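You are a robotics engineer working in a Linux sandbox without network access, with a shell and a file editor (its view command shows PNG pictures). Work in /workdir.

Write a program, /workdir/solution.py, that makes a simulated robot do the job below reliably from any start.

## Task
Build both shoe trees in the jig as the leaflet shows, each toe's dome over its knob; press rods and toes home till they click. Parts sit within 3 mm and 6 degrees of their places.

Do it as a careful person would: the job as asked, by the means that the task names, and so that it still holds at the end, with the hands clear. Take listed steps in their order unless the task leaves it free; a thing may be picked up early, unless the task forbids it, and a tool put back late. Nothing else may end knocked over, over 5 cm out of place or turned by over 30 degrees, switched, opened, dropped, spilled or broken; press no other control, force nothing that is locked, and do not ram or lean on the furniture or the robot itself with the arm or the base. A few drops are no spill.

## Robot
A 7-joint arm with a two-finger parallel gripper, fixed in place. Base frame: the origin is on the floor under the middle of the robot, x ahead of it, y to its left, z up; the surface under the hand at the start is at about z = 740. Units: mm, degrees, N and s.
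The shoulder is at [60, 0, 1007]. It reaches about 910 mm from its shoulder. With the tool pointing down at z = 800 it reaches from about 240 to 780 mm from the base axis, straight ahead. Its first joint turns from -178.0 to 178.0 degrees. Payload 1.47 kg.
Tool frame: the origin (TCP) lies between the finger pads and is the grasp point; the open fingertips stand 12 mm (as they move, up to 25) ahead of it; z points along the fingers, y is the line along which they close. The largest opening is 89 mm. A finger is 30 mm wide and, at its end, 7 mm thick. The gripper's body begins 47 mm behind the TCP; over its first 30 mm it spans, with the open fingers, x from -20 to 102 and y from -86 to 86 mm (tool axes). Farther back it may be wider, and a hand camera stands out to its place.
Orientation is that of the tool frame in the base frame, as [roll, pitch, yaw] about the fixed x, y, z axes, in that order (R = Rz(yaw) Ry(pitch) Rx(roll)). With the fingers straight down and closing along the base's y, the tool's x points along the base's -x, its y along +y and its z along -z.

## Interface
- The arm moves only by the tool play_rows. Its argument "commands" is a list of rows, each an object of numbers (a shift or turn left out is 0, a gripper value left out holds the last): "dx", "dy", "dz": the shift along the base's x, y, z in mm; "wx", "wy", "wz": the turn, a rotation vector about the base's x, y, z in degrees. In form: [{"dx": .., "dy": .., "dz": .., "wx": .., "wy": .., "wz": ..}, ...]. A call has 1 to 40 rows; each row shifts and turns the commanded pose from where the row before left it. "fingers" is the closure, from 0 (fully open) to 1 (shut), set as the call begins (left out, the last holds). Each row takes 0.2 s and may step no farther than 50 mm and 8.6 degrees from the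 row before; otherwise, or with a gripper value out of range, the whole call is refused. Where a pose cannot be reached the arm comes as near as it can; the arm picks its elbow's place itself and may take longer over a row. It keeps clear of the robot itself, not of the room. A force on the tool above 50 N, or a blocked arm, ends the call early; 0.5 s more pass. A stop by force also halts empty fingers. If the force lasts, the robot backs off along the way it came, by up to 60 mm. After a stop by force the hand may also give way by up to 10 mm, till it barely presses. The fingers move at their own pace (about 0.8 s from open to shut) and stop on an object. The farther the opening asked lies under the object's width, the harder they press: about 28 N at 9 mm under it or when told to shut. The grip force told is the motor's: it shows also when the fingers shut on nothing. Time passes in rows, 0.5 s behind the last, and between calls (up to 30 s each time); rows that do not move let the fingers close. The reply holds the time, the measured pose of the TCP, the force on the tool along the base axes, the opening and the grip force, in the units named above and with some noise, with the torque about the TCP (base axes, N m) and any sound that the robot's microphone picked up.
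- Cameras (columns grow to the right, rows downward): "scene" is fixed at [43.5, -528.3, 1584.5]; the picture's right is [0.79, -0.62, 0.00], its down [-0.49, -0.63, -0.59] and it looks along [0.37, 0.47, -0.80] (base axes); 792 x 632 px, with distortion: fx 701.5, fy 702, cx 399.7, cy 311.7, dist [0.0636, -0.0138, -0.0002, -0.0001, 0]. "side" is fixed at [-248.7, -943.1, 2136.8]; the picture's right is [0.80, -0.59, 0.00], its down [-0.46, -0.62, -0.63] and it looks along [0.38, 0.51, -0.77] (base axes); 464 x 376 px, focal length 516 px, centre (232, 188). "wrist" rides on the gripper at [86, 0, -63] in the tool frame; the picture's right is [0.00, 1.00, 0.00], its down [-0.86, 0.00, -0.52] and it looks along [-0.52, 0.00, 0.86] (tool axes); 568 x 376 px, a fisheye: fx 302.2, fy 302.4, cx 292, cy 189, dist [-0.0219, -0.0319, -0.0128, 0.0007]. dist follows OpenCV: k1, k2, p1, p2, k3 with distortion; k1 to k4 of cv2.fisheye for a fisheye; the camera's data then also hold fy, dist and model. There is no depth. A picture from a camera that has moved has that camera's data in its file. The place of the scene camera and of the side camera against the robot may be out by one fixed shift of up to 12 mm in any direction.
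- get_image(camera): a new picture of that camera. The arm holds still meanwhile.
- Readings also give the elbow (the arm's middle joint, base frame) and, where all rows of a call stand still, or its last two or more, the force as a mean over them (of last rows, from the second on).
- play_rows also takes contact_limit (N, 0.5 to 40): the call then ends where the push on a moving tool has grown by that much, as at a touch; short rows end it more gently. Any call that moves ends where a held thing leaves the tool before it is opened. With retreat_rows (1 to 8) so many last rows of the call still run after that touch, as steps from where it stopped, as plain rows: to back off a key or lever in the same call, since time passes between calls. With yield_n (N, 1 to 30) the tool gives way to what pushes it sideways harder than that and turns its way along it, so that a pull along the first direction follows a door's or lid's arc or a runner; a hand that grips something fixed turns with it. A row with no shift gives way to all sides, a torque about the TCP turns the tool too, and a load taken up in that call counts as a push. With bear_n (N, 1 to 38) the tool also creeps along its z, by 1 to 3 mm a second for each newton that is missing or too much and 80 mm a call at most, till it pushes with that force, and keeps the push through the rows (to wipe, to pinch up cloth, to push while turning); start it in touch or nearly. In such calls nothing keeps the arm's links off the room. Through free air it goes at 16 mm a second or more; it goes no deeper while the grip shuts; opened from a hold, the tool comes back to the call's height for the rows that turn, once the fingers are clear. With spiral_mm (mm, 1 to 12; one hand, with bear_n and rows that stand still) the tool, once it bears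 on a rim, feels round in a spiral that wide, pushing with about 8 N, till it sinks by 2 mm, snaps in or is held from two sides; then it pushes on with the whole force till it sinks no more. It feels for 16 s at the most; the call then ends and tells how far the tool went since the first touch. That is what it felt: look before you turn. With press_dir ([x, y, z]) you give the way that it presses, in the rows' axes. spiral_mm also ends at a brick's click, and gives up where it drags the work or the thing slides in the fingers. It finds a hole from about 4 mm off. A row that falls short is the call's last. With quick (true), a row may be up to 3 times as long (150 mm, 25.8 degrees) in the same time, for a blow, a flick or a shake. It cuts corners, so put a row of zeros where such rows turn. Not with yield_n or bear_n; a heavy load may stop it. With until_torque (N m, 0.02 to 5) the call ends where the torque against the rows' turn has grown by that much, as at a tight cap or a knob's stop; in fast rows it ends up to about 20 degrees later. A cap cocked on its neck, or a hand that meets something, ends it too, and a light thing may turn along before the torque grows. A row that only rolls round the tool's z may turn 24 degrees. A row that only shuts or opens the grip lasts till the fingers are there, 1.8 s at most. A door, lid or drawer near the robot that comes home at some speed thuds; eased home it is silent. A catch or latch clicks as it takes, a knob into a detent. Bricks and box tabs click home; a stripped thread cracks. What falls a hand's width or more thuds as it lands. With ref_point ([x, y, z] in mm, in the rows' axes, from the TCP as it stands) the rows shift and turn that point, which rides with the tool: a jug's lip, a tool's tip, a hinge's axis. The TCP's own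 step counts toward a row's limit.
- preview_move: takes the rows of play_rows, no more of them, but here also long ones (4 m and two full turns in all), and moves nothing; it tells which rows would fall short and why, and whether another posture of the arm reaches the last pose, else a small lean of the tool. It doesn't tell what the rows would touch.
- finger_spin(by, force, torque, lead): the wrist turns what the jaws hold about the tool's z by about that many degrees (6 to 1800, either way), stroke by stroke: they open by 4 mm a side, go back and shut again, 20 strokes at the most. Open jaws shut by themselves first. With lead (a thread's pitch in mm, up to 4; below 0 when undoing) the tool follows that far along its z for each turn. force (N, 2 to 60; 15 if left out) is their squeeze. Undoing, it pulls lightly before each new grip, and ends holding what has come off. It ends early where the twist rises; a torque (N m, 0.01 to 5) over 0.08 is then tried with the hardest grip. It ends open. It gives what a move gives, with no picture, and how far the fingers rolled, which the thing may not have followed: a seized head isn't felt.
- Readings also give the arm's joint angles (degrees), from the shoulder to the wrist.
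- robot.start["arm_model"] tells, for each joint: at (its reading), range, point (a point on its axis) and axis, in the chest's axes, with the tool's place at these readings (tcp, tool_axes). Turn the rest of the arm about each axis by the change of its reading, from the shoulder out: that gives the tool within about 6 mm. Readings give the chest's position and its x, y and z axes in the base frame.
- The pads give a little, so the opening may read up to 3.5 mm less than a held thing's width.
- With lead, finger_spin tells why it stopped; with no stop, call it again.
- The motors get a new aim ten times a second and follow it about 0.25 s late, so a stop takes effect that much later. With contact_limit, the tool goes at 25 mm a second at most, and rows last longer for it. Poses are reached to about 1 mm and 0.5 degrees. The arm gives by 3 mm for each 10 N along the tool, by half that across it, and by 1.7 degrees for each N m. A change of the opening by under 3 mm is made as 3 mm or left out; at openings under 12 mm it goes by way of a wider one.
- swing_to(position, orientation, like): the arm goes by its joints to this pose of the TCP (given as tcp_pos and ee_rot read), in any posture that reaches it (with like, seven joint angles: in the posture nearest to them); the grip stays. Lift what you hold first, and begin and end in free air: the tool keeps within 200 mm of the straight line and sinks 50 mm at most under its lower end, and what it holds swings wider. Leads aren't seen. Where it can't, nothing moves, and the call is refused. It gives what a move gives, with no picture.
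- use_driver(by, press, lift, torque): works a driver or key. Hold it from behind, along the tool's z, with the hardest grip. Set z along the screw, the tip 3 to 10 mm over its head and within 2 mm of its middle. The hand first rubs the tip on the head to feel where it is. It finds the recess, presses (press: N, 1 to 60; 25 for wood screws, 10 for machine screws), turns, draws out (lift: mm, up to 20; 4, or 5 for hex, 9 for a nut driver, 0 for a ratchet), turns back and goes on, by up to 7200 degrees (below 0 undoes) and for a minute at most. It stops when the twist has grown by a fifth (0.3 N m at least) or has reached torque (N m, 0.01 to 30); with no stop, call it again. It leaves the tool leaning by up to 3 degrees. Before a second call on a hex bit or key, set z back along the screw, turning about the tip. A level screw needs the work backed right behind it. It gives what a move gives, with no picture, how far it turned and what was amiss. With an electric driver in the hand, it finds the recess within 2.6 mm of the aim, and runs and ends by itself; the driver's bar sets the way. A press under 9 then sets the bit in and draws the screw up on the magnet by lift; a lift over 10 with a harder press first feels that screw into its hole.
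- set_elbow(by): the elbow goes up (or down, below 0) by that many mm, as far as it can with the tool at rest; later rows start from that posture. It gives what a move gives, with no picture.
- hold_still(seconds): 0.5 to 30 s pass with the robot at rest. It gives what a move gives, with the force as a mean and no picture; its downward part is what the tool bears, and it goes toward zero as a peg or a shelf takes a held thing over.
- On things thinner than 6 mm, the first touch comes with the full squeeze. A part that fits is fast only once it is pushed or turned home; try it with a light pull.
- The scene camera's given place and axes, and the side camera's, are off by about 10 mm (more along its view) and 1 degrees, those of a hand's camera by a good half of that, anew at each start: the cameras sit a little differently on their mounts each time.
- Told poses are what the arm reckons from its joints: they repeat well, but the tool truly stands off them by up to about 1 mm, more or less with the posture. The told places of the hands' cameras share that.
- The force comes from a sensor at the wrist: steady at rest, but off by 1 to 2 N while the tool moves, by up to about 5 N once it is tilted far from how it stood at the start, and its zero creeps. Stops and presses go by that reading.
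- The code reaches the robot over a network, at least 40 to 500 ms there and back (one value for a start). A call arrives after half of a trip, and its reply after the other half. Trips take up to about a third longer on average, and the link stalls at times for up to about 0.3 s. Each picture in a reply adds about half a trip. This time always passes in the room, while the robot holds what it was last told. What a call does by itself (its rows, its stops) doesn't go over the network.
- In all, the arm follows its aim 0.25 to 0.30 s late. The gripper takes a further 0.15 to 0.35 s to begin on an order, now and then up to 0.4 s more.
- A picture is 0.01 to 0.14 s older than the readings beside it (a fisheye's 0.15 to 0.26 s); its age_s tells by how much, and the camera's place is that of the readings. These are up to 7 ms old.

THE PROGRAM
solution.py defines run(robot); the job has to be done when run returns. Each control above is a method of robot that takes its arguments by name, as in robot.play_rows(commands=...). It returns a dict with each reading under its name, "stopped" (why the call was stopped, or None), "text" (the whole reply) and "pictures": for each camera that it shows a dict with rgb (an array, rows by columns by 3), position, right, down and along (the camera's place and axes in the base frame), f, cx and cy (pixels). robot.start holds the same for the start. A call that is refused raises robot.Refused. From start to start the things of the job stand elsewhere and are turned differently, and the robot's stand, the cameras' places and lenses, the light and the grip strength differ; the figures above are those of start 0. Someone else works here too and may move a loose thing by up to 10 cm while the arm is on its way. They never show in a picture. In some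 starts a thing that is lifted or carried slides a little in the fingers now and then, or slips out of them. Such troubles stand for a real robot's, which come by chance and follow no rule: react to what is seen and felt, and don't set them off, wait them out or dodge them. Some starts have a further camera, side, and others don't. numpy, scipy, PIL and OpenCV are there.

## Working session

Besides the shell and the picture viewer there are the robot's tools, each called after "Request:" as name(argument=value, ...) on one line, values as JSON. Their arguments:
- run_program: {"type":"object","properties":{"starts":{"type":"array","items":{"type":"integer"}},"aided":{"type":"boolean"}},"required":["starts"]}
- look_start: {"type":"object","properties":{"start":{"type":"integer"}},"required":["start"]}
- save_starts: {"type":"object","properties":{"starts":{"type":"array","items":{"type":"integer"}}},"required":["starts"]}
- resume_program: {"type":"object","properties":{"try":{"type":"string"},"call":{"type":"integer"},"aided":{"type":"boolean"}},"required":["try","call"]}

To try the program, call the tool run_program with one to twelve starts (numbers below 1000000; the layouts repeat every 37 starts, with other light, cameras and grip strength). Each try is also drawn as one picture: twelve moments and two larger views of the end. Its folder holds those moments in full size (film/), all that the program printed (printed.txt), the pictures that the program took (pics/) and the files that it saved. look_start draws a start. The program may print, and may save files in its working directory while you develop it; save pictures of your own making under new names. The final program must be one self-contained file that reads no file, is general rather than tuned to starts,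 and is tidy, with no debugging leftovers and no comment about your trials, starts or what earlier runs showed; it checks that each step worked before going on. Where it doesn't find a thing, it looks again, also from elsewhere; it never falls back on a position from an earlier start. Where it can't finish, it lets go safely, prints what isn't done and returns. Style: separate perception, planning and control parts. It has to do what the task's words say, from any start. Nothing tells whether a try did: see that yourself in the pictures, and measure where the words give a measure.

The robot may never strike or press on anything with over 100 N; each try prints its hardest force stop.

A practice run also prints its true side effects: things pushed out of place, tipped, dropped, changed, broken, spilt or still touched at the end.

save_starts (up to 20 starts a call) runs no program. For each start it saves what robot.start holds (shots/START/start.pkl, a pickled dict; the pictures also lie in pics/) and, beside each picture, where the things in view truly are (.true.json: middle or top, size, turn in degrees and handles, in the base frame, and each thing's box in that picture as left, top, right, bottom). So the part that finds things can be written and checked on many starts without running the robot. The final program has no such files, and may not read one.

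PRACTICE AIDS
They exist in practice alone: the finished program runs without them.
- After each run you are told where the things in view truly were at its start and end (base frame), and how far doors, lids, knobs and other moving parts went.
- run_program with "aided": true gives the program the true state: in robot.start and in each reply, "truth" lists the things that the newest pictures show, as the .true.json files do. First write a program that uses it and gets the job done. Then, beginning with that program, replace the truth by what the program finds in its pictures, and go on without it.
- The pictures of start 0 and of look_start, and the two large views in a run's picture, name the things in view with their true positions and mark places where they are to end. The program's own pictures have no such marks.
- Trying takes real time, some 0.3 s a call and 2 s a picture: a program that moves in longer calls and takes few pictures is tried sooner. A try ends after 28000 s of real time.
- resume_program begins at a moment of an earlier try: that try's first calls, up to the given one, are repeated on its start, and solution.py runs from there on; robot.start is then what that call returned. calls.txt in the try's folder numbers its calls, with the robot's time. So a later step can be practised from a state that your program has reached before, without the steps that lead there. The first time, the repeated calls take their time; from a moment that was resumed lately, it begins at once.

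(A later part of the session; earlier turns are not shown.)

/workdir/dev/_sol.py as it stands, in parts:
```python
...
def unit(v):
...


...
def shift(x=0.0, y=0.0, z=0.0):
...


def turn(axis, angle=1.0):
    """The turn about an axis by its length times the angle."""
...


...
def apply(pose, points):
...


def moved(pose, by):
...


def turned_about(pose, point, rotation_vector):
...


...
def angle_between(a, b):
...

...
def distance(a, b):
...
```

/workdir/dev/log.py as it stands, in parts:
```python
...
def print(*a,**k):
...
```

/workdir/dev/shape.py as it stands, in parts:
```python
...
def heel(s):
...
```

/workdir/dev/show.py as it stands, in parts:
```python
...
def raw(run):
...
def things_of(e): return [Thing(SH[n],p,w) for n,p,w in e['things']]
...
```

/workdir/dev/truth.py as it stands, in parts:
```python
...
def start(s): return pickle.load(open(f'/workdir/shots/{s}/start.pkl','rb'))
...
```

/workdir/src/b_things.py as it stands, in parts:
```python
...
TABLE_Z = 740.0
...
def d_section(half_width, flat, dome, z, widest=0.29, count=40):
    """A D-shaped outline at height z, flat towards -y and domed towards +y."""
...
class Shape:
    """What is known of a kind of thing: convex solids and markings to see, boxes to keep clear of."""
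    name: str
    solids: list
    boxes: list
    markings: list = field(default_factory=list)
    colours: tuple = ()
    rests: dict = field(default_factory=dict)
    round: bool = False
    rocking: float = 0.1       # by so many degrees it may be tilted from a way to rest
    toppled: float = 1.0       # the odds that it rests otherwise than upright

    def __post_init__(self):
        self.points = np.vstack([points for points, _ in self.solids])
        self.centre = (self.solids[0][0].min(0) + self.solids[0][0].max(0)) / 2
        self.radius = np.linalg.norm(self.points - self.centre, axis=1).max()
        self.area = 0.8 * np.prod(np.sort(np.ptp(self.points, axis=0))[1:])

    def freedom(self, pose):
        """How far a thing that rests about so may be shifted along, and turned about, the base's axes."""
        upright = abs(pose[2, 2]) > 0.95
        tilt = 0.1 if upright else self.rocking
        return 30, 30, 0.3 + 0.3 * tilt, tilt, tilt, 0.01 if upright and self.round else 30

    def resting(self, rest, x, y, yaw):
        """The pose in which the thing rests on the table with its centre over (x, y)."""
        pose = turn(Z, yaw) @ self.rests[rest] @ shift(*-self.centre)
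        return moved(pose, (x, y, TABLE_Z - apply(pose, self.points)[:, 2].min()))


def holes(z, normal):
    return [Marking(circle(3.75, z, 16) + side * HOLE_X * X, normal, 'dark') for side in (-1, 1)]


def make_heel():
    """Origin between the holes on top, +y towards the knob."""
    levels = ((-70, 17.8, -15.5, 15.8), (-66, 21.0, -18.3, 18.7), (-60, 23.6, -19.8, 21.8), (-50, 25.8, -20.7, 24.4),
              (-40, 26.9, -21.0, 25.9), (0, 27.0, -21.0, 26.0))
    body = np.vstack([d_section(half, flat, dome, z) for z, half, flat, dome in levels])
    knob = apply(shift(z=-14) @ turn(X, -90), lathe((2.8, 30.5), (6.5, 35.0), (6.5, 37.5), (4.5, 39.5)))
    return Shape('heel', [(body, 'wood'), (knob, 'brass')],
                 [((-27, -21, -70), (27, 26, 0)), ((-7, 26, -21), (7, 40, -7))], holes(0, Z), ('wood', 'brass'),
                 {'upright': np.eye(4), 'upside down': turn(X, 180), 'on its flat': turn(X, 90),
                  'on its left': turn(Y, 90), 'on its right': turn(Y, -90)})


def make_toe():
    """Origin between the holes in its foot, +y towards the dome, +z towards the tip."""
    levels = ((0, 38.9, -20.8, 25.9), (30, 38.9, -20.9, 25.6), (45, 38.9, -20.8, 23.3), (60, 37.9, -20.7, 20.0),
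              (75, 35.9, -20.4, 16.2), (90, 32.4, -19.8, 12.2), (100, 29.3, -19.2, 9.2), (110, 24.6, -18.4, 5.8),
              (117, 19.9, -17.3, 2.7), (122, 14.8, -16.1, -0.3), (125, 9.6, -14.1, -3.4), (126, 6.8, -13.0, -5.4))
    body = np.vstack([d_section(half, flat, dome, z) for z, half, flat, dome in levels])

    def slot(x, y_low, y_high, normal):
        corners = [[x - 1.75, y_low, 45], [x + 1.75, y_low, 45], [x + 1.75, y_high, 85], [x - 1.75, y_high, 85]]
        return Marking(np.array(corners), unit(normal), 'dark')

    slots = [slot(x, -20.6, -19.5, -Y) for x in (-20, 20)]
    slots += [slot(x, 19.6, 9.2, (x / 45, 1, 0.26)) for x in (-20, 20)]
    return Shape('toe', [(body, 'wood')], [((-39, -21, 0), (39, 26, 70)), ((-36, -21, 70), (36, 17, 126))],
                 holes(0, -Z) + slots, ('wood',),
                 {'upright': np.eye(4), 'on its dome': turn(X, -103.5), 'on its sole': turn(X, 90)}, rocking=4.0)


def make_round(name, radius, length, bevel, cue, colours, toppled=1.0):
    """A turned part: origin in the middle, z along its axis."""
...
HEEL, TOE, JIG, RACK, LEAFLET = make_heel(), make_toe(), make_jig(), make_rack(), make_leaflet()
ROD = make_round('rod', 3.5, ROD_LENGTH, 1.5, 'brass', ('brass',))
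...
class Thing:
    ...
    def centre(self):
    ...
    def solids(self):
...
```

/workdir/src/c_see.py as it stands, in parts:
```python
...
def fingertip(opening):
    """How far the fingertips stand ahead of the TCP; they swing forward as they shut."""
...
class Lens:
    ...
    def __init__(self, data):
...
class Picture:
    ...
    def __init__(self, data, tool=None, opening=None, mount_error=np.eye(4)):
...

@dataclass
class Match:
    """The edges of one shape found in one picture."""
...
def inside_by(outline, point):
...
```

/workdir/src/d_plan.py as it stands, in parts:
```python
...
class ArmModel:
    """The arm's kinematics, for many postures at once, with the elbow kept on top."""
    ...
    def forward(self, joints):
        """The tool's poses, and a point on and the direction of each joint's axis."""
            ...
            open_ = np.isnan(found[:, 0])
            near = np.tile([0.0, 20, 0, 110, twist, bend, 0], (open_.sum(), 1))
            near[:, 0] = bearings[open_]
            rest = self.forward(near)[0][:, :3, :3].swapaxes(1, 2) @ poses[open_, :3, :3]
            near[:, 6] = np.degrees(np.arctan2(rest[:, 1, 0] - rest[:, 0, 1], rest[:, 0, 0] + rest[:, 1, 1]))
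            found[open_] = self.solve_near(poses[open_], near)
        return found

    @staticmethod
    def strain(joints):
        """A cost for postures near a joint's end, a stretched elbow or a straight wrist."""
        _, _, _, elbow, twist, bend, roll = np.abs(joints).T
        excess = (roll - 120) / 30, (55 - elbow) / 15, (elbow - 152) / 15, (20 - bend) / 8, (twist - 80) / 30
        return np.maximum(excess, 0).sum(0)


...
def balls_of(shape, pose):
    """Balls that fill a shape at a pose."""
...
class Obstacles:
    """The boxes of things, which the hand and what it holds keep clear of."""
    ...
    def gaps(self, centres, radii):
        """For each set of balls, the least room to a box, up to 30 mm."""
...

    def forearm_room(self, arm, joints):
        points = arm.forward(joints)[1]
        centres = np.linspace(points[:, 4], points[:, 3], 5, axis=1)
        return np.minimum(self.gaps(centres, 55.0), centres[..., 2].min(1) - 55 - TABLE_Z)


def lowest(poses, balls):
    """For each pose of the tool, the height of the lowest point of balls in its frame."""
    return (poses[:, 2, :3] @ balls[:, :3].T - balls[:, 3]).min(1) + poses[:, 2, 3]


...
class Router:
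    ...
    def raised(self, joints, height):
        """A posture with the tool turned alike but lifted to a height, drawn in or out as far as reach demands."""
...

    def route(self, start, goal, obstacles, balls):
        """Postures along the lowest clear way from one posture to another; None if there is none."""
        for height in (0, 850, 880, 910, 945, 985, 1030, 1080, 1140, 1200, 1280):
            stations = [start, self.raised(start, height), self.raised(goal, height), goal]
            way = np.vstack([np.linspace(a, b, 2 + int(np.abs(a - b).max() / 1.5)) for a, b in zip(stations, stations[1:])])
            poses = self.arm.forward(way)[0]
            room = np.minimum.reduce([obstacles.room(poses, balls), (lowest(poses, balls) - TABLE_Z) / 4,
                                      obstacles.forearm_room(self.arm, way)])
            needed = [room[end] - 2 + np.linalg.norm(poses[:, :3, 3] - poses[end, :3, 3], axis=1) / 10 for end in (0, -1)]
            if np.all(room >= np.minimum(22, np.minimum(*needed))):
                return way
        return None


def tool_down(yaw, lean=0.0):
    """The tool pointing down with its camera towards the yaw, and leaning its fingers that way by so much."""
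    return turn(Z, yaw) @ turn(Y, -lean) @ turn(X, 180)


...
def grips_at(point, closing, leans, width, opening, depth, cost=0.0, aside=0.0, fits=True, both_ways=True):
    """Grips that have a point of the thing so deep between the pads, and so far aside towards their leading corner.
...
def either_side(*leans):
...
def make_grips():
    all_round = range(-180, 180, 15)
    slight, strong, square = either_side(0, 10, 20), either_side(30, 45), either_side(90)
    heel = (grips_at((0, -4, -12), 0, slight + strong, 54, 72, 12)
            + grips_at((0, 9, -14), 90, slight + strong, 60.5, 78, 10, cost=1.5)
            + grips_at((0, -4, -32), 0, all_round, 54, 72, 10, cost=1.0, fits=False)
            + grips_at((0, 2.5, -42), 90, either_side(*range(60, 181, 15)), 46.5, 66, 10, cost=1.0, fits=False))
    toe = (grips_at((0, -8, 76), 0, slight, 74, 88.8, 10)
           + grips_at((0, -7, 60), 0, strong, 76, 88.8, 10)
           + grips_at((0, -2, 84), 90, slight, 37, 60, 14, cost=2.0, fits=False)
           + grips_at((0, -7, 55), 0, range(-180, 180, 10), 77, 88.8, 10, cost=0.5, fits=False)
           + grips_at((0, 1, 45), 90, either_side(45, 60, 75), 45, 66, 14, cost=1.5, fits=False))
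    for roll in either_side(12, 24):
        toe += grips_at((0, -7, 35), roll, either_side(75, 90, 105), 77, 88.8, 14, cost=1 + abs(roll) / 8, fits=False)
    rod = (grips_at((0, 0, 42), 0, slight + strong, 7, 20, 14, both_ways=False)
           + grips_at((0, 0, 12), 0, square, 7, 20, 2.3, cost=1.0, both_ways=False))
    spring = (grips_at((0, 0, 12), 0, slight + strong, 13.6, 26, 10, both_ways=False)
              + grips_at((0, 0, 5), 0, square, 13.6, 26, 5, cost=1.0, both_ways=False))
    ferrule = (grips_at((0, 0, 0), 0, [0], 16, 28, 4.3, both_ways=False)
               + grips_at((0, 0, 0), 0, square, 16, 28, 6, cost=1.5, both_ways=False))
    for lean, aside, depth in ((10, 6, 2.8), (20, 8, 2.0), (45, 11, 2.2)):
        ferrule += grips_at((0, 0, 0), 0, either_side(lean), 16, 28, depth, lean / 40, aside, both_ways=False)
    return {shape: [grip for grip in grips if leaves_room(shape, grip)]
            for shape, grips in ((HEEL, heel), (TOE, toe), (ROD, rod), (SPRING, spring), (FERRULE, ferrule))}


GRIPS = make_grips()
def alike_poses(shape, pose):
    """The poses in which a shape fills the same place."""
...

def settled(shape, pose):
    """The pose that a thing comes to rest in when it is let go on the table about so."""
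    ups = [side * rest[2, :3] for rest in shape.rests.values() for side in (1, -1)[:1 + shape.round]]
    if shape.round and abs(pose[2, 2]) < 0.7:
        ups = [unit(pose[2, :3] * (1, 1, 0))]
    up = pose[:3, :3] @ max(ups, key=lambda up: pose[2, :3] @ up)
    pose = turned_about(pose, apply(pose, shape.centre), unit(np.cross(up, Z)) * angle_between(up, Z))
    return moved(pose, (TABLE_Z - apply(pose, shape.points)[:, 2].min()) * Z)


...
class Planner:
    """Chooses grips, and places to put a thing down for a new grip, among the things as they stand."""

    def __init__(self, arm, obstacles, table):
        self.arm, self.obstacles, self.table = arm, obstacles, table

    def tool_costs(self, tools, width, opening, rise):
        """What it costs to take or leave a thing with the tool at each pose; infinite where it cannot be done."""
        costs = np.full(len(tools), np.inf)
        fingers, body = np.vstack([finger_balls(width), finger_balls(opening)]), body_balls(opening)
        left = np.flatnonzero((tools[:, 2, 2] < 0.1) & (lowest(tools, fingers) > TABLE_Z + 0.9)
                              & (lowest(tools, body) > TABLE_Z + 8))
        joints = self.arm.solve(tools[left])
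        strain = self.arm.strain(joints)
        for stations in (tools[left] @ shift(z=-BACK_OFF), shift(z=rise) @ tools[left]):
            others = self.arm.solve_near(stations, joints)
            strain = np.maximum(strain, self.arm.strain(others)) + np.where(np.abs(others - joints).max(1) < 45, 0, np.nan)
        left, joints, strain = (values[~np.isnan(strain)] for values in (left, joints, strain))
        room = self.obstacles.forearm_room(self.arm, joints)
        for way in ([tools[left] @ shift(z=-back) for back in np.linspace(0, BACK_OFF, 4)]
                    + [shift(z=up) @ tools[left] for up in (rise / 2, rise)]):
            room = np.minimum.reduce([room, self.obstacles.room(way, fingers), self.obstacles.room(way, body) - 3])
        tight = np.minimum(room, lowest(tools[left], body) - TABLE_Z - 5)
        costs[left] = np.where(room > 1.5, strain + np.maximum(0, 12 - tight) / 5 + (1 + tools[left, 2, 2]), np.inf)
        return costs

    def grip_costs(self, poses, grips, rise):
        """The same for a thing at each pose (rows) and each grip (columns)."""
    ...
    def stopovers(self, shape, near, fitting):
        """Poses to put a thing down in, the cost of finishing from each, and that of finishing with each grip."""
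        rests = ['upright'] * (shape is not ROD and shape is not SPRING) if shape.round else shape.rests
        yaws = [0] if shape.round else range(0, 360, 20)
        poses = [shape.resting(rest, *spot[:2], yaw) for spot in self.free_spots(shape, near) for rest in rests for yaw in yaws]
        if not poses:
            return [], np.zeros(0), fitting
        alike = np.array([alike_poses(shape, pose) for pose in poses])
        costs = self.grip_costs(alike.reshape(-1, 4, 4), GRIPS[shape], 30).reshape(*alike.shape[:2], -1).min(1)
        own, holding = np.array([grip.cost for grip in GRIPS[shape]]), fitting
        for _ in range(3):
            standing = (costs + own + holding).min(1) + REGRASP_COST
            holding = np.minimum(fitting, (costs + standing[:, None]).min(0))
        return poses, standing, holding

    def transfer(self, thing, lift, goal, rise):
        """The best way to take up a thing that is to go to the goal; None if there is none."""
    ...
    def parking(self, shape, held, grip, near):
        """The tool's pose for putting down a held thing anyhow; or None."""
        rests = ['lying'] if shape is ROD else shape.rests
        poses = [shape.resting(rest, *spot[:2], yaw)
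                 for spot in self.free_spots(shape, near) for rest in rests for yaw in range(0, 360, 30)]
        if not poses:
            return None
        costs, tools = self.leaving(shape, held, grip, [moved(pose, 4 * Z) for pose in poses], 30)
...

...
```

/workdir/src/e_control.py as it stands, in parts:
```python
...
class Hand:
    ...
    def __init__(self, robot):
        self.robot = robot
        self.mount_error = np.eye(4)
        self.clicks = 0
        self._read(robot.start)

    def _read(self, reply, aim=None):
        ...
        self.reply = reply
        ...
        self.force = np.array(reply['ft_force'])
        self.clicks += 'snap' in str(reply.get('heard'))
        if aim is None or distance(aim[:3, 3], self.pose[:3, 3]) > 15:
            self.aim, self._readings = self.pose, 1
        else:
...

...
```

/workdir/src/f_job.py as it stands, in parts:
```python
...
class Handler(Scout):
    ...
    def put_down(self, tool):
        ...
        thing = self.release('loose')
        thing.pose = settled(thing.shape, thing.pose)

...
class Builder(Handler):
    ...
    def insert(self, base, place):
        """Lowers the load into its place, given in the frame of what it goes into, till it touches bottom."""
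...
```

```bash
cd /workdir && python3 - <<'EOF'
def sub(p,a,b,n=1):
    s=open(p).read(); assert a in s,(p,a); open(p,'w').write(s.replace(a,b) if n==0 else s.replace(a,b,n))
def between(p,a,b,new):
    s=open(p).read(); i=s.index(a); j=s.index(b,i) if b else len(s); open(p,'w').write(s[:i]+new+s[j:])
open('dev/ed.py','w').write('''def sub(p,a,b,n=1):
    p='/workdir/src/'+p if '/' not in p else p
    s=open(p).read(); assert a in s,(p,a); open(p,'w').write(s.replace(a,b) if n==0 else s.replace(a,b,n))
def between(p,a,b,new):
    p='/workdir/src/'+p if '/' not in p else p
    s=open(p).read(); i=s.index(a); j=s.index(b,i) if b else len(s); open(p,'w').write(s[:i]+new+s[j:])
''')
import sys; sys.path.insert(0,'dev')
from ed import *
B,C,D,E,F='b_things.py','c_see.py','d_plan.py','e_control.py','f_job.py'
# --- shapes
sub(B,"""    rests: dict = field(default_factory=dict)
""","""    rests: dict = field(default_factory=dict)        # the ways it rests on a table; the first three are steady
""")
between(B,"    def freedom(","    def resting(",'''    def freedom(self, pose):
        """How far a thing that rests about so may be shifted along, and turned about, the base's axes."""
        upright = abs(pose[2, 2]) > 0.95
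        tilt = 0.1 if upright else self.rocking
        return 30, 30, 0.3 if upright or self.round else 0.8, tilt, tilt, 0.01 if upright and self.round else 30

''')
sub(B,"""        return moved(pose, (x, y, TABLE_Z - apply(pose, self.points)[:, 2].min()))
""","""        return moved(pose, (x, y, TABLE_Z - apply(pose, self.points)[:, 2].min()))

    def settled(self, pose):
        \"\"\"The pose that the thing comes to rest in when it is let go on the table about so.\"\"\"
        ups = [rest[2, :3] for rest in self.rests.values()]
        if self.round:
            ups = [unit(pose[2, :3] * (Z if abs(pose[2, 2]) > 0.7 else X + Y))]
        up = pose[:3, :3] @ max(ups, key=lambda up: pose[2, :3] @ up)
        pose = turned_about(pose, apply(pose, self.centre), unit(np.cross(up, Z)) * angle_between(up, Z))
        return moved(pose, (TABLE_Z - apply(pose, self.points)[:, 2].min()) * Z)
""")
between(B,"    return Shape('heel'","def make_toe","""    rests = {'upright': np.eye(4), 'upside down': turn(X, 180), 'on its flat': turn(X, 90)}
    rests.update({f'rolled by {roll}': turn(X, -90) @ turn(Z, roll) for roll in (-82, -60, 60, 82)})
    return Shape('heel', [(body, 'wood'), (knob, 'brass')], [((-27, -21, -70), (27, 26, 0)), ((-7, 26, -21), (7, 40, -7))],
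                 holes(0, Z), ('wood', 'brass'), rests, rocking=4.0)


""")
sub(B,"rocking=4.0)\n\n\ndef make_round","rocking=2.0)\n\n\ndef make_round")
between(D,"def settled(","@dataclass\nclass Transfer","")
sub(F,"settled(thing.shape, thing.pose)","thing.shape.settled(thing.pose)")
# --- forearm
sub(D,"    @staticmethod\n    def strain",'''    def forearm(self, joints):
        """The centres of balls of 48 mm radius that fill the arm from its elbow to its wrist; both bulge to one side."""
        _, points, axes = self.forward(joints)
        elbow, wrist, hinge, along, across = points[:, 3], points[:, 4], axes[:, 3], axes[:, 4], axes[:, 5]
        centres = [wrist - back * along for back in range(0, 271, 45)]
        centres += [wrist - back * along - out * across for back, out in ((0, 35), (0, 66), (45, 66), (90, 52), (130, 25))]
        centres += [wrist - 265 * along - 60 * hinge, elbow - 80 * hinge, elbow, points[:, 6] - 97 * axes[:, 6]]
        return np.stack(centres, 1)

    @staticmethod
    def strain''')
between(D,"    def forearm_room","\n\ndef lowest",'''    def forearm_room(self, arm, joints):
        """Likewise for the forearm in each posture, less an allowance for the elbow, which wanders."""
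        centres = arm.forearm(joints)
        return np.minimum(self.gaps(centres, 48.0 + 14), centres[..., 2].min(1) - 48 - 14 - TABLE_Z)
''')
# --- router
between(D,"    def route(self","\n\ndef tool_down",'''    def is_clear(self, way, obstacles, balls):
        """Whether there is room all along a way; near its ends, no less than there is at them."""
        poses = self.arm.forward(way)[0]
        for room in (obstacles.room(poses, balls), (lowest(poses, balls) - TABLE_Z) / 4, obstacles.forearm_room(self.arm, way) + 10):
            needed = [room[end] - 2 + np.linalg.norm(poses[:, :3, 3] - poses[end, :3, 3], axis=1) / 10 for end in (0, -1)]
            if np.any(room < np.minimum(22, np.minimum(*needed))):
                return False
        return True

    def route(self, start, goal, obstacles, balls):
        """Postures along the lowest clear way from one posture to another; None if there is none."""
        heights = (750, 850, 880, 915, 955, 1000, 1050, 1110, 1190, 1280)
        leaving, arriving = ({height: self.raised(end, height) for height in heights} for end in (start, goal))
        overhead = np.array([(start[0] + goal[0]) / 2, -5, 0, 95, 0, 85, (start[6] + goal[6]) / 2])
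        pairs = sorted(itertools.product(heights, heights), key=lambda pair: sum(pair) + 0.3 * max(pair))
        for detour, (first, last) in itertools.product(([], [overhead]), pairs):
            stations = [start, leaving[first], *detour, arriving[last], goal]
            way = np.vstack([np.linspace(a, b, 2 + int(np.abs(a - b).max() / 1.5)) for a, b in zip(stations, stations[1:])])
            if self.is_clear(way, obstacles, balls):
                return way
        return None
''')
# --- grips
between(D,"    heel = (grips_at","    rod = (grips_at",'''    heel = (grips_at((0, -4, -12), 0, slight + strong, 54, 72, 12)
            + grips_at((0, 9, -14), 90, slight + strong, 60.5, 78, 10, cost=1.5)
            + grips_at((0, -4, -32), 0, all_round, 54, 72, 10, cost=1.0, fits=False)
            + grips_at((0, 2.5, -42), 90, either_side(*range(60, 181, 15)), 46.5, 66, 10, cost=1.0, fits=False))
    for side in (-1, 1):
        heel += grips_at((-2 * side, -0.5, -40), 62 * side, either_side(*range(45, 136, 15)), 52, 70, 14, cost=1.5, fits=False)
    toe = (grips_at((0, -8, 76), 0, slight, 74, 88.8, 10)
           + grips_at((0, -7, 60), 0, strong, 76, 88.8, 10)
           + grips_at((0, -2, 84), 90, slight, 37, 60, 14, cost=2.0, fits=False)
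           + grips_at((0, -7, 55), 0, range(-180, 180, 10), 77, 88.8, 10, cost=0.5, fits=False)
           + grips_at((0, -5, 55), 0, either_side(40, 50, 60, 70), 77, 88.8, 7, cost=1.5, aside=-6, fits=False)
           + grips_at((0, 1, 45), 90, either_side(45, 60, 75), 45, 66, 14, cost=1.5, fits=False))
    for roll in either_side(10, 17, 24, 30):
        rolled = grips_at((0, -7, 35), roll, either_side(*range(45, 136, 15)), 77, 88.8, 9 + abs(roll) / 6, 1 + abs(roll) / 8, fits=False)
        toe += [grip for grip in rolled if grip.pose[1, 2] > 0]
''')
# --- planner
sub(D,'''    def __init__(self, arm, obstacles, table):
        self.arm, self.obstacles, self.table = arm, obstacles, table
''','''    def __init__(self, arm, obstacles, table, failed):
        """The last are poses of the tool that have not worked out, and are to be avoided."""
        self.arm, self.obstacles, self.table, self.failed = arm, obstacles, table, failed
''')
sub(D,'''(1 + tools[left, 2, 2]), np.inf)
''','''(1 + tools[left, 2, 2]), np.inf)
        for tool in self.failed:
            costs += 8 * (np.linalg.norm((tools - tool)[:, :3] * (60, 60, 60, 1), axis=(1, 2)) < 35)
''')
sub(D,"if shape.round else shape.rests\n        yaws","if shape.round else list(shape.rests)[:3]\n        yaws")
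sub(D,"rests = ['lying'] if shape is ROD else shape.rests","rests = ['lying'] if shape is ROD else list(shape.rests)[:3]")
open('src/'+D,'a').write('''
    def dragging(self, thing):
        """For a thing that cannot be gripped where it is: the tool's pose that presses on it, and a pull into the open."""
        shape, balls = thing.shape, balls_of(thing.shape, np.eye(4))
        pulls = np.array([length * turn(Z, yaw)[:3, 0] for length in (50, 80, 120) for yaw in range(0, 360, 20)])
        ways = np.array([[moved(thing.pose, share * pull) for share in (0, 0.25, 0.5, 0.75, 1)] for pull in pulls])
        room = self.obstacles.room(ways.reshape(-1, 4, 4), balls).reshape(len(pulls), -1)
        costs = np.array([self.grip_costs(alike_poses(shape, way[-1])[::3], GRIPS[shape], 30).min() for way in ways])
        costs = np.minimum(costs, 10) + np.linalg.norm(pulls, axis=1) / 60 - room[:, -1] / 10
        costs += [np.maximum(0, distance(thing.centre + pull, self.arm.shoulder) - 720) / 30 for pull in pulls]
        top = np.r_[thing.centre[:2], thing.solids[0][:, 2].max()]
        for k in np.argsort(costs):
            if room[k].min() < min(room[k, 0] - 1, 3) or inside_by(self.table, thing.centre + pulls[k]) < 70:
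                continue
            point = top - unit(pulls[k]) * 0.35 * (top[2] - TABLE_Z)
            tools = np.array([moved(tool_down(yaw, lean), point) @ shift(13 * (lean > 0), 0, -fingertip(0))
                              for yaw in range(0, 360, 15) for lean in (0, 20, 35, 50)])
            efforts = self.tool_costs(tools, 0, 0, 20) + self.tool_costs(shift(*pulls[k]) @ tools, 0, 0, 20)
            if np.isfinite(efforts.min()):
                return tools[efforts.argmin()], pulls[k]
        return None
''')
# --- control
sub(E,"        self.clicks = 0\n","        self.clicks = self.slips = 0\n")
sub(E,"""        self.clicks += 'snap' in str(reply.get('heard'))
""","""        self.clicks += 'snap' in str(reply.get('heard'))
        self.slips += 'left the tool' in str(reply.get('stopped'))
""")
EOF
python3 - <<'EOF'
import sys; sys.path.insert(0,'/workdir/dev')
from S import *
sec=d_section(26.9,-21,25.9,-40,count=200)
for roll in (50,62,75):
    c=np.array([np.cos(np.radians(roll)),np.sin(np.radians(roll)),0]); p=sec@c
    print(roll,np.ptp(p).round(1),sec[p.argmax()],sec[p.argmin()])
print({s.name:len(g) for s,g in GRIPS.items()})
from show import *
for s in ('22','1','14','24','7'):
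    e=raw(s)[-1]; arm=ArmModel(start(int(s))); th=things_of(e); sh=HEEL if s=='7' else TOE; toe=[t for t in th if t.shape is sh and t.where=='loose']
    if not toe: toe=[Thing(TOE,TOE.resting('on its sole',163,407,179-180))]; th+=toe
    toe=toe[0]; heel=[t for t in th if t.shape is HEEL][-1]; toe.pose=moved(sh.settled(toe.pose),-1.5*Z)
    pl=Planner(arm,Obstacles([t for t in th if t is not toe]),e['table'],[]); t0=time.time()
    tr=pl.transfer(toe,30,heel.pose@shift(z=57) if sh is TOE else th[1].pose@shift(75,0,85),38)
    print(s,np.hypot(*(toe.centre-arm.shoulder)[:2]).round(),tr and (round(tr.cost,1),tr.tool[:3,2],tr.grip.pose[:3,1]),round(time.time()-t0,1)); t0=time.time()
    d=pl.dragging(toe); print('   drag',d and (d[0][:3,2:].T,d[1]),round(time.time()-t0,1))
EOF
```

```text
50 56.6 [ 17.21  20.47 -40.  ] [-24.66 -18.34 -40.  ]
62 54.6 [ 13.13  23.22 -40.  ] [-23.63 -19.04 -40.  ]
75 51.1 [  8.36  25.02 -40.  ] [-21.24 -19.98 -40.  ]
{'heel': 172, 'toe': 194, 'rod': 11, 'spring': 11, 'ferrule': 9}
22 781.0 (np.float64(11.1), array([-0.31,  0.45, -0.84]), array([0.96, 0.29, 0.  ])) 2.3
   drag (array([[  0.41,   0.41,  -0.82],
       [167.66, 789.51, 818.89]]), array([ -20.84, -118.18,    0.  ])) 2.3
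1 802.0 (np.float64(12.4), array([ 0.34,  0.2 , -0.92]), array([-0.91,  0.41, -0.  ])) 1.8
   drag (array([[  0.57,  -0.  ,  -0.82],
       [786.09, 376.85, 818.89]]), array([-112.76,  -41.04,    0.  ])) 2.2
14 420.0 (np.float64(8.1), array([ 0.01,  0.34, -0.94]), array([-1.,  0.,  0.])) 1.9
   drag (array([[  0.  ,  -0.  ,  -1.  ],
       [170.93, 393.27, 808.8 ]]), array([-25. ,  43.3,   0. ])) 2.3
24 836.0 None 0.1
   drag (array([[  0.54,   0.54,  -0.64],
       [326.73, 801.94, 817.24]]), array([ -20.84, -118.18,    0.  ])) 2.4
7 495.0 None 0.1
   drag (array([[  0.  ,  -0.  ,  -1.  ],
       [431.57, 307.84, 809.  ]]), array([50.,  0.,  0.])) 1.8
```

```bash
cd /workdir; ls; wc -l src/*.py dev/*.py; cat src/f_job.py
```

```text
dev
out
pics
runs
shots
solution.py
src
start0
    84 src/a_base.py
   178 src/b_things.py
   466 src/c_see.py
   440 src/d_plan.py
   112 src/e_control.py
   453 src/f_job.py
    16 dev/S.py
  1733 dev/_sol.py
    35 dev/ba0.py
    15 dev/ba1.py
     6 dev/build.py
     6 dev/ed.py
    58 dev/fit1.py
    92 dev/lib.py
    69 dev/log.py
    13 dev/mont.py
    57 dev/shape.py
    18 dev/show.py
    12 dev/t_cal.py
    20 dev/t_find.py
    50 dev/t_jig.py
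    14 dev/truth.py
    26 dev/x1.py
    29 dev/x2.py
   100 dev/x3.py
  4102 total


# ======================================================================================
# The job
# ======================================================================================

@dataclass
class Part:
    """How a kind of part is built in."""
    shape: Shape
    count: int
    lift: float                # so far up it is clear of where it stood
    entry: float               # so far over its place it meets what it goes into
    slack: tuple               # how far it may shift along, and turn about, the tool's axes in the fingers
    top: tuple = None          # where it is pressed home, if it clicks


PARTS = {part.shape: part for part in (
    Part(HEEL, 2, 30, 34.5, (4, 1.5, 5, 2, 6, 3)),
    Part(ROD, 4, 35, 25.5, (0.3, 1, 0.3, 0.5, 0.3, 0.01), (0, 0, ROD_LENGTH / 2)),
    Part(SPRING, 4, 50, 83.5, (0.3, 1, 0.3, 0.5, 0.3, 0.01)),
    Part(FERRULE, 4, 25, 38.5, (0.3, 1, 0.3, 0.5, 0.3, 0.01)),
    Part(TOE, 2, 30, 26.5, (4, 1.5, 5, 2, 6, 3), (0, -9, 126)))}
HOVER = 12.0                   # a part is looked at from this far over its entry


@dataclass
class Load:
    """What the hand holds."""
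    shape: Shape
    grip: Grip
    pose: np.ndarray           # in the tool frame


class Scout:
    """Takes the hand through free air, looks with its camera, and keeps track of what stands where."""

    def __init__(self, robot):
        self.hand = Hand(robot)
        self.arm = ArmModel(robot.start)
        self.router = Router(self.arm)
        self.things = [Thing(PEDESTAL, shift(*self.arm.shoulder), 'fixed')]
        self.table = self.jig = self.load = None

    def known(self, shape, *wheres):
        return [thing for thing in self.things if thing.shape is shape and (not wheres or thing.where in wheres)]

    def others(self, without=None):
        return [thing for thing in self.things if thing is not without]

    def missing(self, shape):
        count = PARTS[shape].count if shape in PARTS else 1
        return count - len(self.known(shape)) - (self.load is not None and self.load.shape is shape)

    def planner(self, without=None):
        return Planner(self.arm, Obstacles(self.others(without)), self.table)

    def straighten_arm(self):
        """Brings the elbow back on top, from where it has wandered."""
        joints = self.hand.joints
        if abs(joints[2]) > 20:
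            upright = self.arm.solve_near(self.hand.pose[None], [joints + joints[2] * np.eye(7)[0]])[0]
            if not np.isnan(upright[0]):
                self.hand.swing(self.hand.pose, upright)

    def travel(self, pose):
        """Goes to a pose through free air."""
        hand, balls = self.hand, hand_balls(self.hand.opening)
        if self.load:
            balls = np.vstack([balls, balls_of(self.load.shape, self.load.pose)])
        else:
            self.straighten_arm()
        goal = self.arm.solve(pose[None])[0]
        way = None if np.isnan(goal[0]) else self.router.route(hand.joints, goal, Obstacles(self.things), balls)
        if way is None:
            raise Trouble('there is no clear way')
        stopped = hand.follow([*self.arm.forward(way[1:-1])[0], pose], 30.0 if self.load else 40.0)
        if stopped or distance(hand.pose[:3, 3], pose[:3, 3]) > 4:
            raise Trouble(f'the arm did not get there ({stopped})')
        hand.trust_reading()

    def views(self, poses, count=None):
        """Pictures from so many of the poses as can be reached."""
        pictures = []
        for pose in poses:
            if len(pictures) != count:
                with contextlib.suppress(Trouble):
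                    self.travel(pose)
                    pictures.append(self.hand.picture())
        return pictures

    def views_of(self, point, range_, count):
        """Pictures of a point from several sides."""
        away = heading(point - self.arm.shoulder)
        angles = itertools.product((0, 60, -60, 120, -120), (15, 35, 50))
        poses = {}
        for yaw, lean in angles:
            pose = looking_at(point, away + yaw, lean, range_)
            if yaw not in poses and not np.isnan(self.arm.solve(pose[None])[0, 0]):
                poses[yaw] = pose
        return self.views(poses.values(), count)

    def sweep(self, yaw, ahead):
        """Pictures of the whole table, along a line so far ahead of the jig."""
        away = heading(-self.jig.pose[:, 1])
        return self.views([looking_at(apply(self.jig.pose, (x, -ahead, 0)), away + yaw, 30, 440) for x in range(-400, 401, 200)])

    def start_posture(self, pose):
        """Goes from the posture that the arm came in to one with the elbow on top."""
        joints = self.hand.joints
        upright = np.array([[joints[0], 3, joints[2], 85, 0, 90, joints[6]],
                            [joints[0] + joints[2], 3, 0, 85, 0, 90, joints[6] / 2]])
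        if not self.hand.swing(pose, self.arm.solve(pose[None])[0]):
            for posture, tool in zip(upright, self.arm.forward(upright)[0]):
                self.hand.swing(tool, posture)

    def sight_jig(self):
        """Roughly finds the jig, with the fixed cameras or else by looking all round; ends over it."""
        def best_of(pictures):
            found = [find for find in map(find_jig, pictures) if find and find[1].support > 0.4]
            return max(found, key=lambda find: find[1].edges)[0] if found else None

        hand, shoulder = self.hand, self.arm.shoulder
        hand.line(moved(hand.pose, (1130 - hand.pose[2, 3]) * Z), 40)
        fixed = [camera for camera in hand.robot.start['pictures'] if camera != 'wrist']
        jig = best_of([Picture(hand.robot.start['pictures'][camera]) for camera in fixed])
        away = heading(hand.pose[:3, 3] - shoulder if jig is None else -jig[:, 1])
        spots = [(*apply(shift(*shoulder) @ turn(Z, away + yaw), (500, 0, 0))[:2], TABLE_Z) for yaw in (0, 45, -45, 90, -90)]
        self.start_posture(looking_at(spots[0] if jig is None else jig[:3, 3], away, 30, 440))
        for spot in spots:
            if jig is None:
                jig = best_of(self.views_of(np.array(spot), 440, 1) + [hand.picture(camera) for camera in fixed])
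        if jig is None:
            raise Trouble('the jig was not found')
        self.jig = Thing(JIG, jig, 'fixed')

    def calibrate(self, pictures):
        self.hand.mount_error, self.jig.pose, fit = calibrate(pictures, self.jig.pose, self.hand.mount_error)
        if fit.support < 0.5:
            raise Trouble('the jig was not made out')
        for picture in pictures:
            picture.correct(self.hand.mount_error)

    def survey(self):
        """Finds everything on the table, and how the hand's camera sits."""
        self.sight_jig()
        self.things.append(self.jig)
        wide = self.sweep(0, 0)
        self.calibrate(wide)
        self.table = find_table(wide)
        self.take_stock(wide)
        self.find_missing()
        away = heading(-self.jig.pose[:, 1])
        close = self.views([looking_at(apply(self.jig.pose, 25 * Z), away + yaw, lean, 240)
                            for yaw, lean in ((-125, 0), (-65, 10), (0, 30), (0, 0), (65, 10), (125, 0))])
        self.calibrate(wide + close)
        for thing in self.things:
            if thing.where == 'loose':
                self.confirm(thing, wide + close)

    def confirm(self, thing, pictures, spreads=None, reaches=(8, 4, 2)):
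        """Improves a thing's pose by the pictures that show it; tells whether it is there, or None if none does."""
        views = [picture for picture in pictures if picture.has_view_of(thing.centre)]
        if not views:
            return None
        pose, fit = refine(views, thing.shape, thing.pose, spreads or thing.shape.freedom(thing.pose), reaches, self.others(thing))
        if fit.sought < 12:
            return None
        if fit.support < 0.55:
            return False
        for other in self.things:
            if thing.shape is RACK and other.where == 'racked':
                other.pose = pose @ inverse(thing.pose) @ other.pose
        thing.pose = pose
        return True

    def forget(self, thing):
        self.things = [other for other in self.others(thing) if thing.shape is not RACK or other.where != 'racked']

    def take_stock(self, pictures):
        """Forgets the loose things that the pictures show to be gone, and adds the missing ones that they show."""
        for thing in self.things:
            if thing.where == 'loose' and self.confirm(thing, pictures) is False:
                self.forget(thing)
        leaflet = find_leaflet(pictures, self.jig.pose) if self.missing(LEAFLET) else None
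        if leaflet is not None:
            self.things.append(Thing(LEAFLET, leaflet, 'fixed'))
        rack = find_rack(pictures, self.things[1:], self.table) if self.missing(RACK) else None
        if rack:
            self.things.append(rack)
            for shape in (ROD, SPRING):
                likely = sorted(racked(shape, rack.pose), key=lambda thing: -presence(pictures, thing))
                self.things += likely[:self.missing(shape)]
        for shapes in ([HEEL, TOE], [FERRULE]) + ([ROD], [SPRING]) * (not self.missing(RACK)):
            if any(map(self.missing, shapes)):
                for thing in find_things(pictures, shapes, self.things[1:], self.table):
                    if self.missing(thing.shape):
                        self.things.append(thing)

    def find_missing(self, near=None):
        """Looks again, first near a point and then all over the table, till nothing is missing."""
        looks = [functools.partial(self.sweep, yaw, ahead) for yaw, ahead in ((0, 60), (45, -60), (-45, 0))]
        if near is not None:
            looks.insert(0, functools.partial(self.views_of, np.r_[near[:2], TABLE_Z], 300, 2))
        for look in looks:
            if any(map(self.missing, (LEAFLET, RACK, *PARTS))):
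                self.take_stock(look())


class Handler(Scout):
    """Takes things up and puts them down."""

    def holds(self):
        return self.load is not None and self.hand.opening > self.load.grip.width / 2

    def load_pose(self):
        return self.hand.pose @ self.load.pose

    def inspect(self):
        """Sees how the load sits in the fingers; gives the picture, with the load blanked out."""
        if not self.holds():
            raise Trouble('it slipped out of the fingers')
        picture, load = self.hand.picture(), self.load
        reaches = (4, 2) if load.shape.round else (14, 8, 4, 2)
        pose, fit = refine([picture], load.shape, self.load_pose(), PARTS[load.shape].slack, reaches, axes=self.hand.pose)
        if fit.support > 0.5:
            load.pose = inverse(self.hand.pose) @ pose
        picture.clear[picture.covered(Thing(load.shape, self.load_pose()).solids, 4)] = 0
        return picture

    def approach(self, thing, transfer):
        """Goes near a thing and looks at it; gives the tool's pose for the grip, or None if the plan is out of date."""
        before = thing.pose
        self.hand.set_opening(transfer.grip.opening)
        self.travel(transfer.tool @ shift(z=-BACK_OFF))
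        pictures = [self.hand.picture()]
        for rack in self.known(RACK) * (thing.where == 'racked'):
            if self.confirm(rack, pictures) is False:
                self.forget(rack)
                raise Trouble('the rack is not where it was')
        if not self.confirm(thing, pictures, (1.5, 1.5, 0.3, 0.3, 0.3, 0.01) if thing.where == 'racked' else None):
            self.forget(thing)
            raise Trouble('it is not where it was')
        tool = thing.pose @ inverse(before) @ transfer.tool
        change = step_between(transfer.tool, tool)
        return tool if np.linalg.norm(change[:3]) < 5 and np.linalg.norm(change[3:]) < 9 else None

    def take(self, thing, tool, grip):
        """Closes in on a thing, grips it and lifts it clear."""
        hand = self.hand
        hand.line(tool @ shift(z=10 - BACK_OFF))
        hand.trust_reading()
        if hand.feel(tool @ shift(z=-5), 5, 6) or hand.feel(tool, 1.5):
            hand.line(moved(hand.aim, 0.5 * Z))
        self.forget(thing)
        in_hand, expected = inverse(hand.pose) @ thing.pose, thing.centre
        seen = self.confirm(thing, [hand.picture()], (2, 2, 0.3, 0.3, 0.3, 2), (6, 3, 2))
        there = seen is not False and distance(thing.centre, expected) < 3 and distance(hand.pose[:3, 3], tool[:3, 3]) < 3.5
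        if there:
            hand.set_opening(0)
        if not (there and -5 < hand.opening - grip.width < 3):
            hand.set_opening(grip.opening)
            hand.line(tool @ shift(z=-BACK_OFF))
            raise Trouble('it was not between the fingers')
        self.load = Load(thing.shape, grip, in_hand)
        hand.line(moved(hand.aim, PARTS[thing.shape].lift * Z), 10)
        self.inspect()

    def release(self, where):
        """Lets the load go where it is and backs away."""
        thing = Thing(self.load.shape, self.load_pose(), where)
        self.hand.set_opening(self.load.grip.opening)
        self.load = None
        self.things.append(thing)
        self.hand.line(self.hand.aim @ shift(z=-BACK_OFF))
        return thing

    def put_down(self, tool):
        """Sets the load on the table, where it would be with the tool at this pose."""
        place = tool @ self.load.pose
        self.travel(moved(tool, 30 * Z))
        self.inspect()
        tool = place @ inverse(self.load.pose)
        if not self.hand.feel(moved(tool, 6 * Z), 5, 5):
            self.hand.feel(moved(tool, -8 * Z), 1)
        if not self.holds():
            raise Trouble('it slipped out of the fingers')
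        if self.hand.pose[2, 3] > tool[2, 3] + 10:
            raise Trouble('something is in the way on the table')
        thing = self.release('loose')
        thing.pose = thing.shape.settled(thing.pose)

    def fetch(self, shape, goal):
        """Ends with a part of this shape in the hand, gripped so that it can go to the goal."""
        lift, rise = PARTS[shape].lift, PARTS[shape].entry + HOVER
        for _ in range(8):
            plans = [(self.planner(thing).transfer(thing, lift, goal, rise), thing) for thing in self.known(shape, 'loose', 'racked')]
            plans = [plan for plan in plans if plan[0]]
            if not plans:
                raise Trouble('none was found that the hand can take')
            transfer, thing = min(plans, key=lambda plan: plan[0].cost)
            tool = self.approach(thing, transfer)
            if tool is None:
                continue
            self.take(thing, tool, transfer.grip)
            if transfer.final:
                return
            tool = self.planner().stopover(shape, self.load.pose, transfer.grip, thing.centre, goal, rise)
            if tool is None:
                raise Trouble('there is no place to put it down for a new grip')
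            self.put_down(tool)
        raise Trouble('no fit grip was reached')

    def put_away(self):
        """Lets go of the load, if any, on a free part of the table."""
        if self.holds():
            tool = self.planner().parking(self.load.shape, self.load.pose, self.load.grip, self.hand.pose[:3, 3])
            if tool is None:
                raise Trouble('there is no place to put it down')
            self.put_down(tool)


class Builder(Handler):
    """Builds parts in, one at a time."""

    def insert(self, base, place):
        """Lowers the load into its place, given in the frame of what it goes into, till it touches bottom."""
        hand, load = self.hand, self.load
        entry = PARTS[load.shape].entry
        costs, tools = self.planner().leaving(load.shape, load.pose, load.grip, [base.pose @ place], entry + HOVER)
        if np.isinf(costs[0]):
            self.put_away()
            raise Trouble('it cannot be built in as it is gripped')
        place = inverse(base.pose) @ tools[0] @ load.pose

        def tool_at(height, aside=np.zeros(3)):
            return moved(base.pose @ place @ inverse(load.pose), height * Z + aside)

        def height():
            return (self.load_pose() - base.pose @ place)[2, 3]

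        self.travel(tool_at(entry + HOVER))
        for aside in SEARCH:
            picture = self.inspect()
            if load.shape is not TOE:
                self.confirm(base, [picture], (2, 2, 0.2, 0.1, 0.1, 2), (5, 3, 2))
            aside = hand.pose[:3, :3] @ aside * (1, 1, 0)
            hand.line(tool_at(entry + 7, aside), 5)
            hand.trust_reading()
            if not hand.feel(tool_at(entry - 9, aside), 1.2):
                if not hand.feel(tool_at(7, aside), 4):
                    hand.feel(tool_at(-6, aside), 1.2)
            if not self.holds():
                raise Trouble('it slipped out of the fingers')
            if height() < entry - 7:
                return
            hand.line(tool_at(entry + HOVER), 5)
        raise Trouble('it did not go in')

    def stands(self, thing):
        """Whether a thing is seen at its pose; failing that from here, it is looked at from other sides."""
        spreads = (1, 1, 2, 0.5, 0.5, 0.01 if thing.shape.round else 2)
        return bool(self.confirm(thing, [self.hand.picture()], spreads, (5, 3, 2))
                    or self.confirm(thing, self.views_of(thing.centre, 190, 2), spreads, (5, 3, 2)))

    def press_home(self, thing):
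        """Presses on a part's top with the shut fingertips."""
        hand = self.hand
        tool = self.planner(thing).pressing(apply(thing.pose, PARTS[thing.shape].top), hand.pose)
        if tool is None:
            raise Trouble('its top is out of reach')
        hand.set_opening(0)
        self.travel(moved(tool, 25 * Z))
        if hand.feel(moved(tool, 8 * Z), 4) or hand.feel(moved(tool, -4 * Z), 1.2):
            hand.press(40, hand.pose[2, 3] - tool[2, 3] + 2)
        hand.line(moved(tool, 50 * Z), 10)

    def build_in(self, shape, base, place):
        """Gets a part into its place, whatever goes wrong on the way; gives the part as it then stands."""
        hand, part, thing, clicks = self.hand, PARTS[shape], None, self.hand.clicks
        for _ in range(7):
            try:
                if thing is None:
                    if not self.load:
                        self.fetch(shape, base.pose @ place)
                    clicks = hand.clicks
                    self.insert(base, place)
                    if part.top:
                        hand.press(16, (self.load_pose() - base.pose @ place)[2, 3] + 5)
                    thing = self.release('built in')
                    thing.pose = base.pose @ place
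                if not self.stands(thing):
                    self.forget(thing)
                    thing = None
                    raise Trouble('it is not seen in its place')
                if part.top and hand.clicks == clicks:
                    self.press_home(thing)
                    if hand.clicks == clicks:
                        raise Trouble('it did not click')
                return thing
            except Trouble as trouble:
                print(f'Another try at a {shape.name}: {trouble}.')
                self.recover()
        raise Trouble(f'a {shape.name} could not be built in')

    def recover(self):
        """Comes clear after a mishap, and finds what has gone astray."""
        hand = self.hand
        near = hand.pose[:3, 3]
        hand.rows([STILL] * 3)
        if not self.holds():
            self.load = None
        hand.feel(moved(hand.aim, 30 * Z), 5, 10)
        if not self.load:
            self.find_missing(near)

    def withdraw(self):
        """Lets go of what is held, and takes the hand well clear of the work."""
        with contextlib.suppress(Trouble):
            self.put_away()
        if not self.holds():
            self.load = None
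            self.hand.set_opening(88.8)
        with contextlib.suppress(Trouble):
            self.travel(looking_at(apply(self.jig.pose, 100 * Z), heading(-self.jig.pose[:, 1]), 40, 380))


SEARCH = [np.zeros(3)] * 2 + [radius * turn(Z, angle)[:3, 0] for radius, angles in (
    (2.0, (0, 180, 90, 270)), (4.0, (0, 180)), (3.0, (45, 135, 225, 315))) for angle in angles]


def run(robot):
    builder = Builder(robot)
    stages = {'heels': (HEEL, 0), 'rods': (ROD, 29.0), 'springs': (SPRING, SPRING_LENGTH / 2),
              'ferrules': (FERRULE, SPRING_LENGTH + FERRULE_LENGTH / 2), 'toes': (TOE, SPRING_LENGTH + FERRULE_LENGTH)}
    undone = list(stages)
    try:
        builder.survey()
        for name, (shape, height) in stages.items():
            if shape is HEEL:
                places = [(builder.jig, shift(x, 0, PLATE_HEIGHT + HEEL_HEIGHT)) for x in (-SOCKET_X, SOCKET_X)]
            else:
                sides = (-HOLE_X, HOLE_X) if shape.round else (0,)
                places = [(heel, shift(x, 0, height)) for heel in builder.known(HEEL, 'built in') for x in sides]
            for base, place in places:
                builder.build_in(shape, base, place)
            undone.remove(name)
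    except (Trouble, robot.Refused) as trouble:
        print(f'Stopped, as {trouble}. Not done: the {", ".join(undone)}.')
    else:
        print('Both shoe trees are built.')
    if builder.jig:
        builder.withdraw()
```

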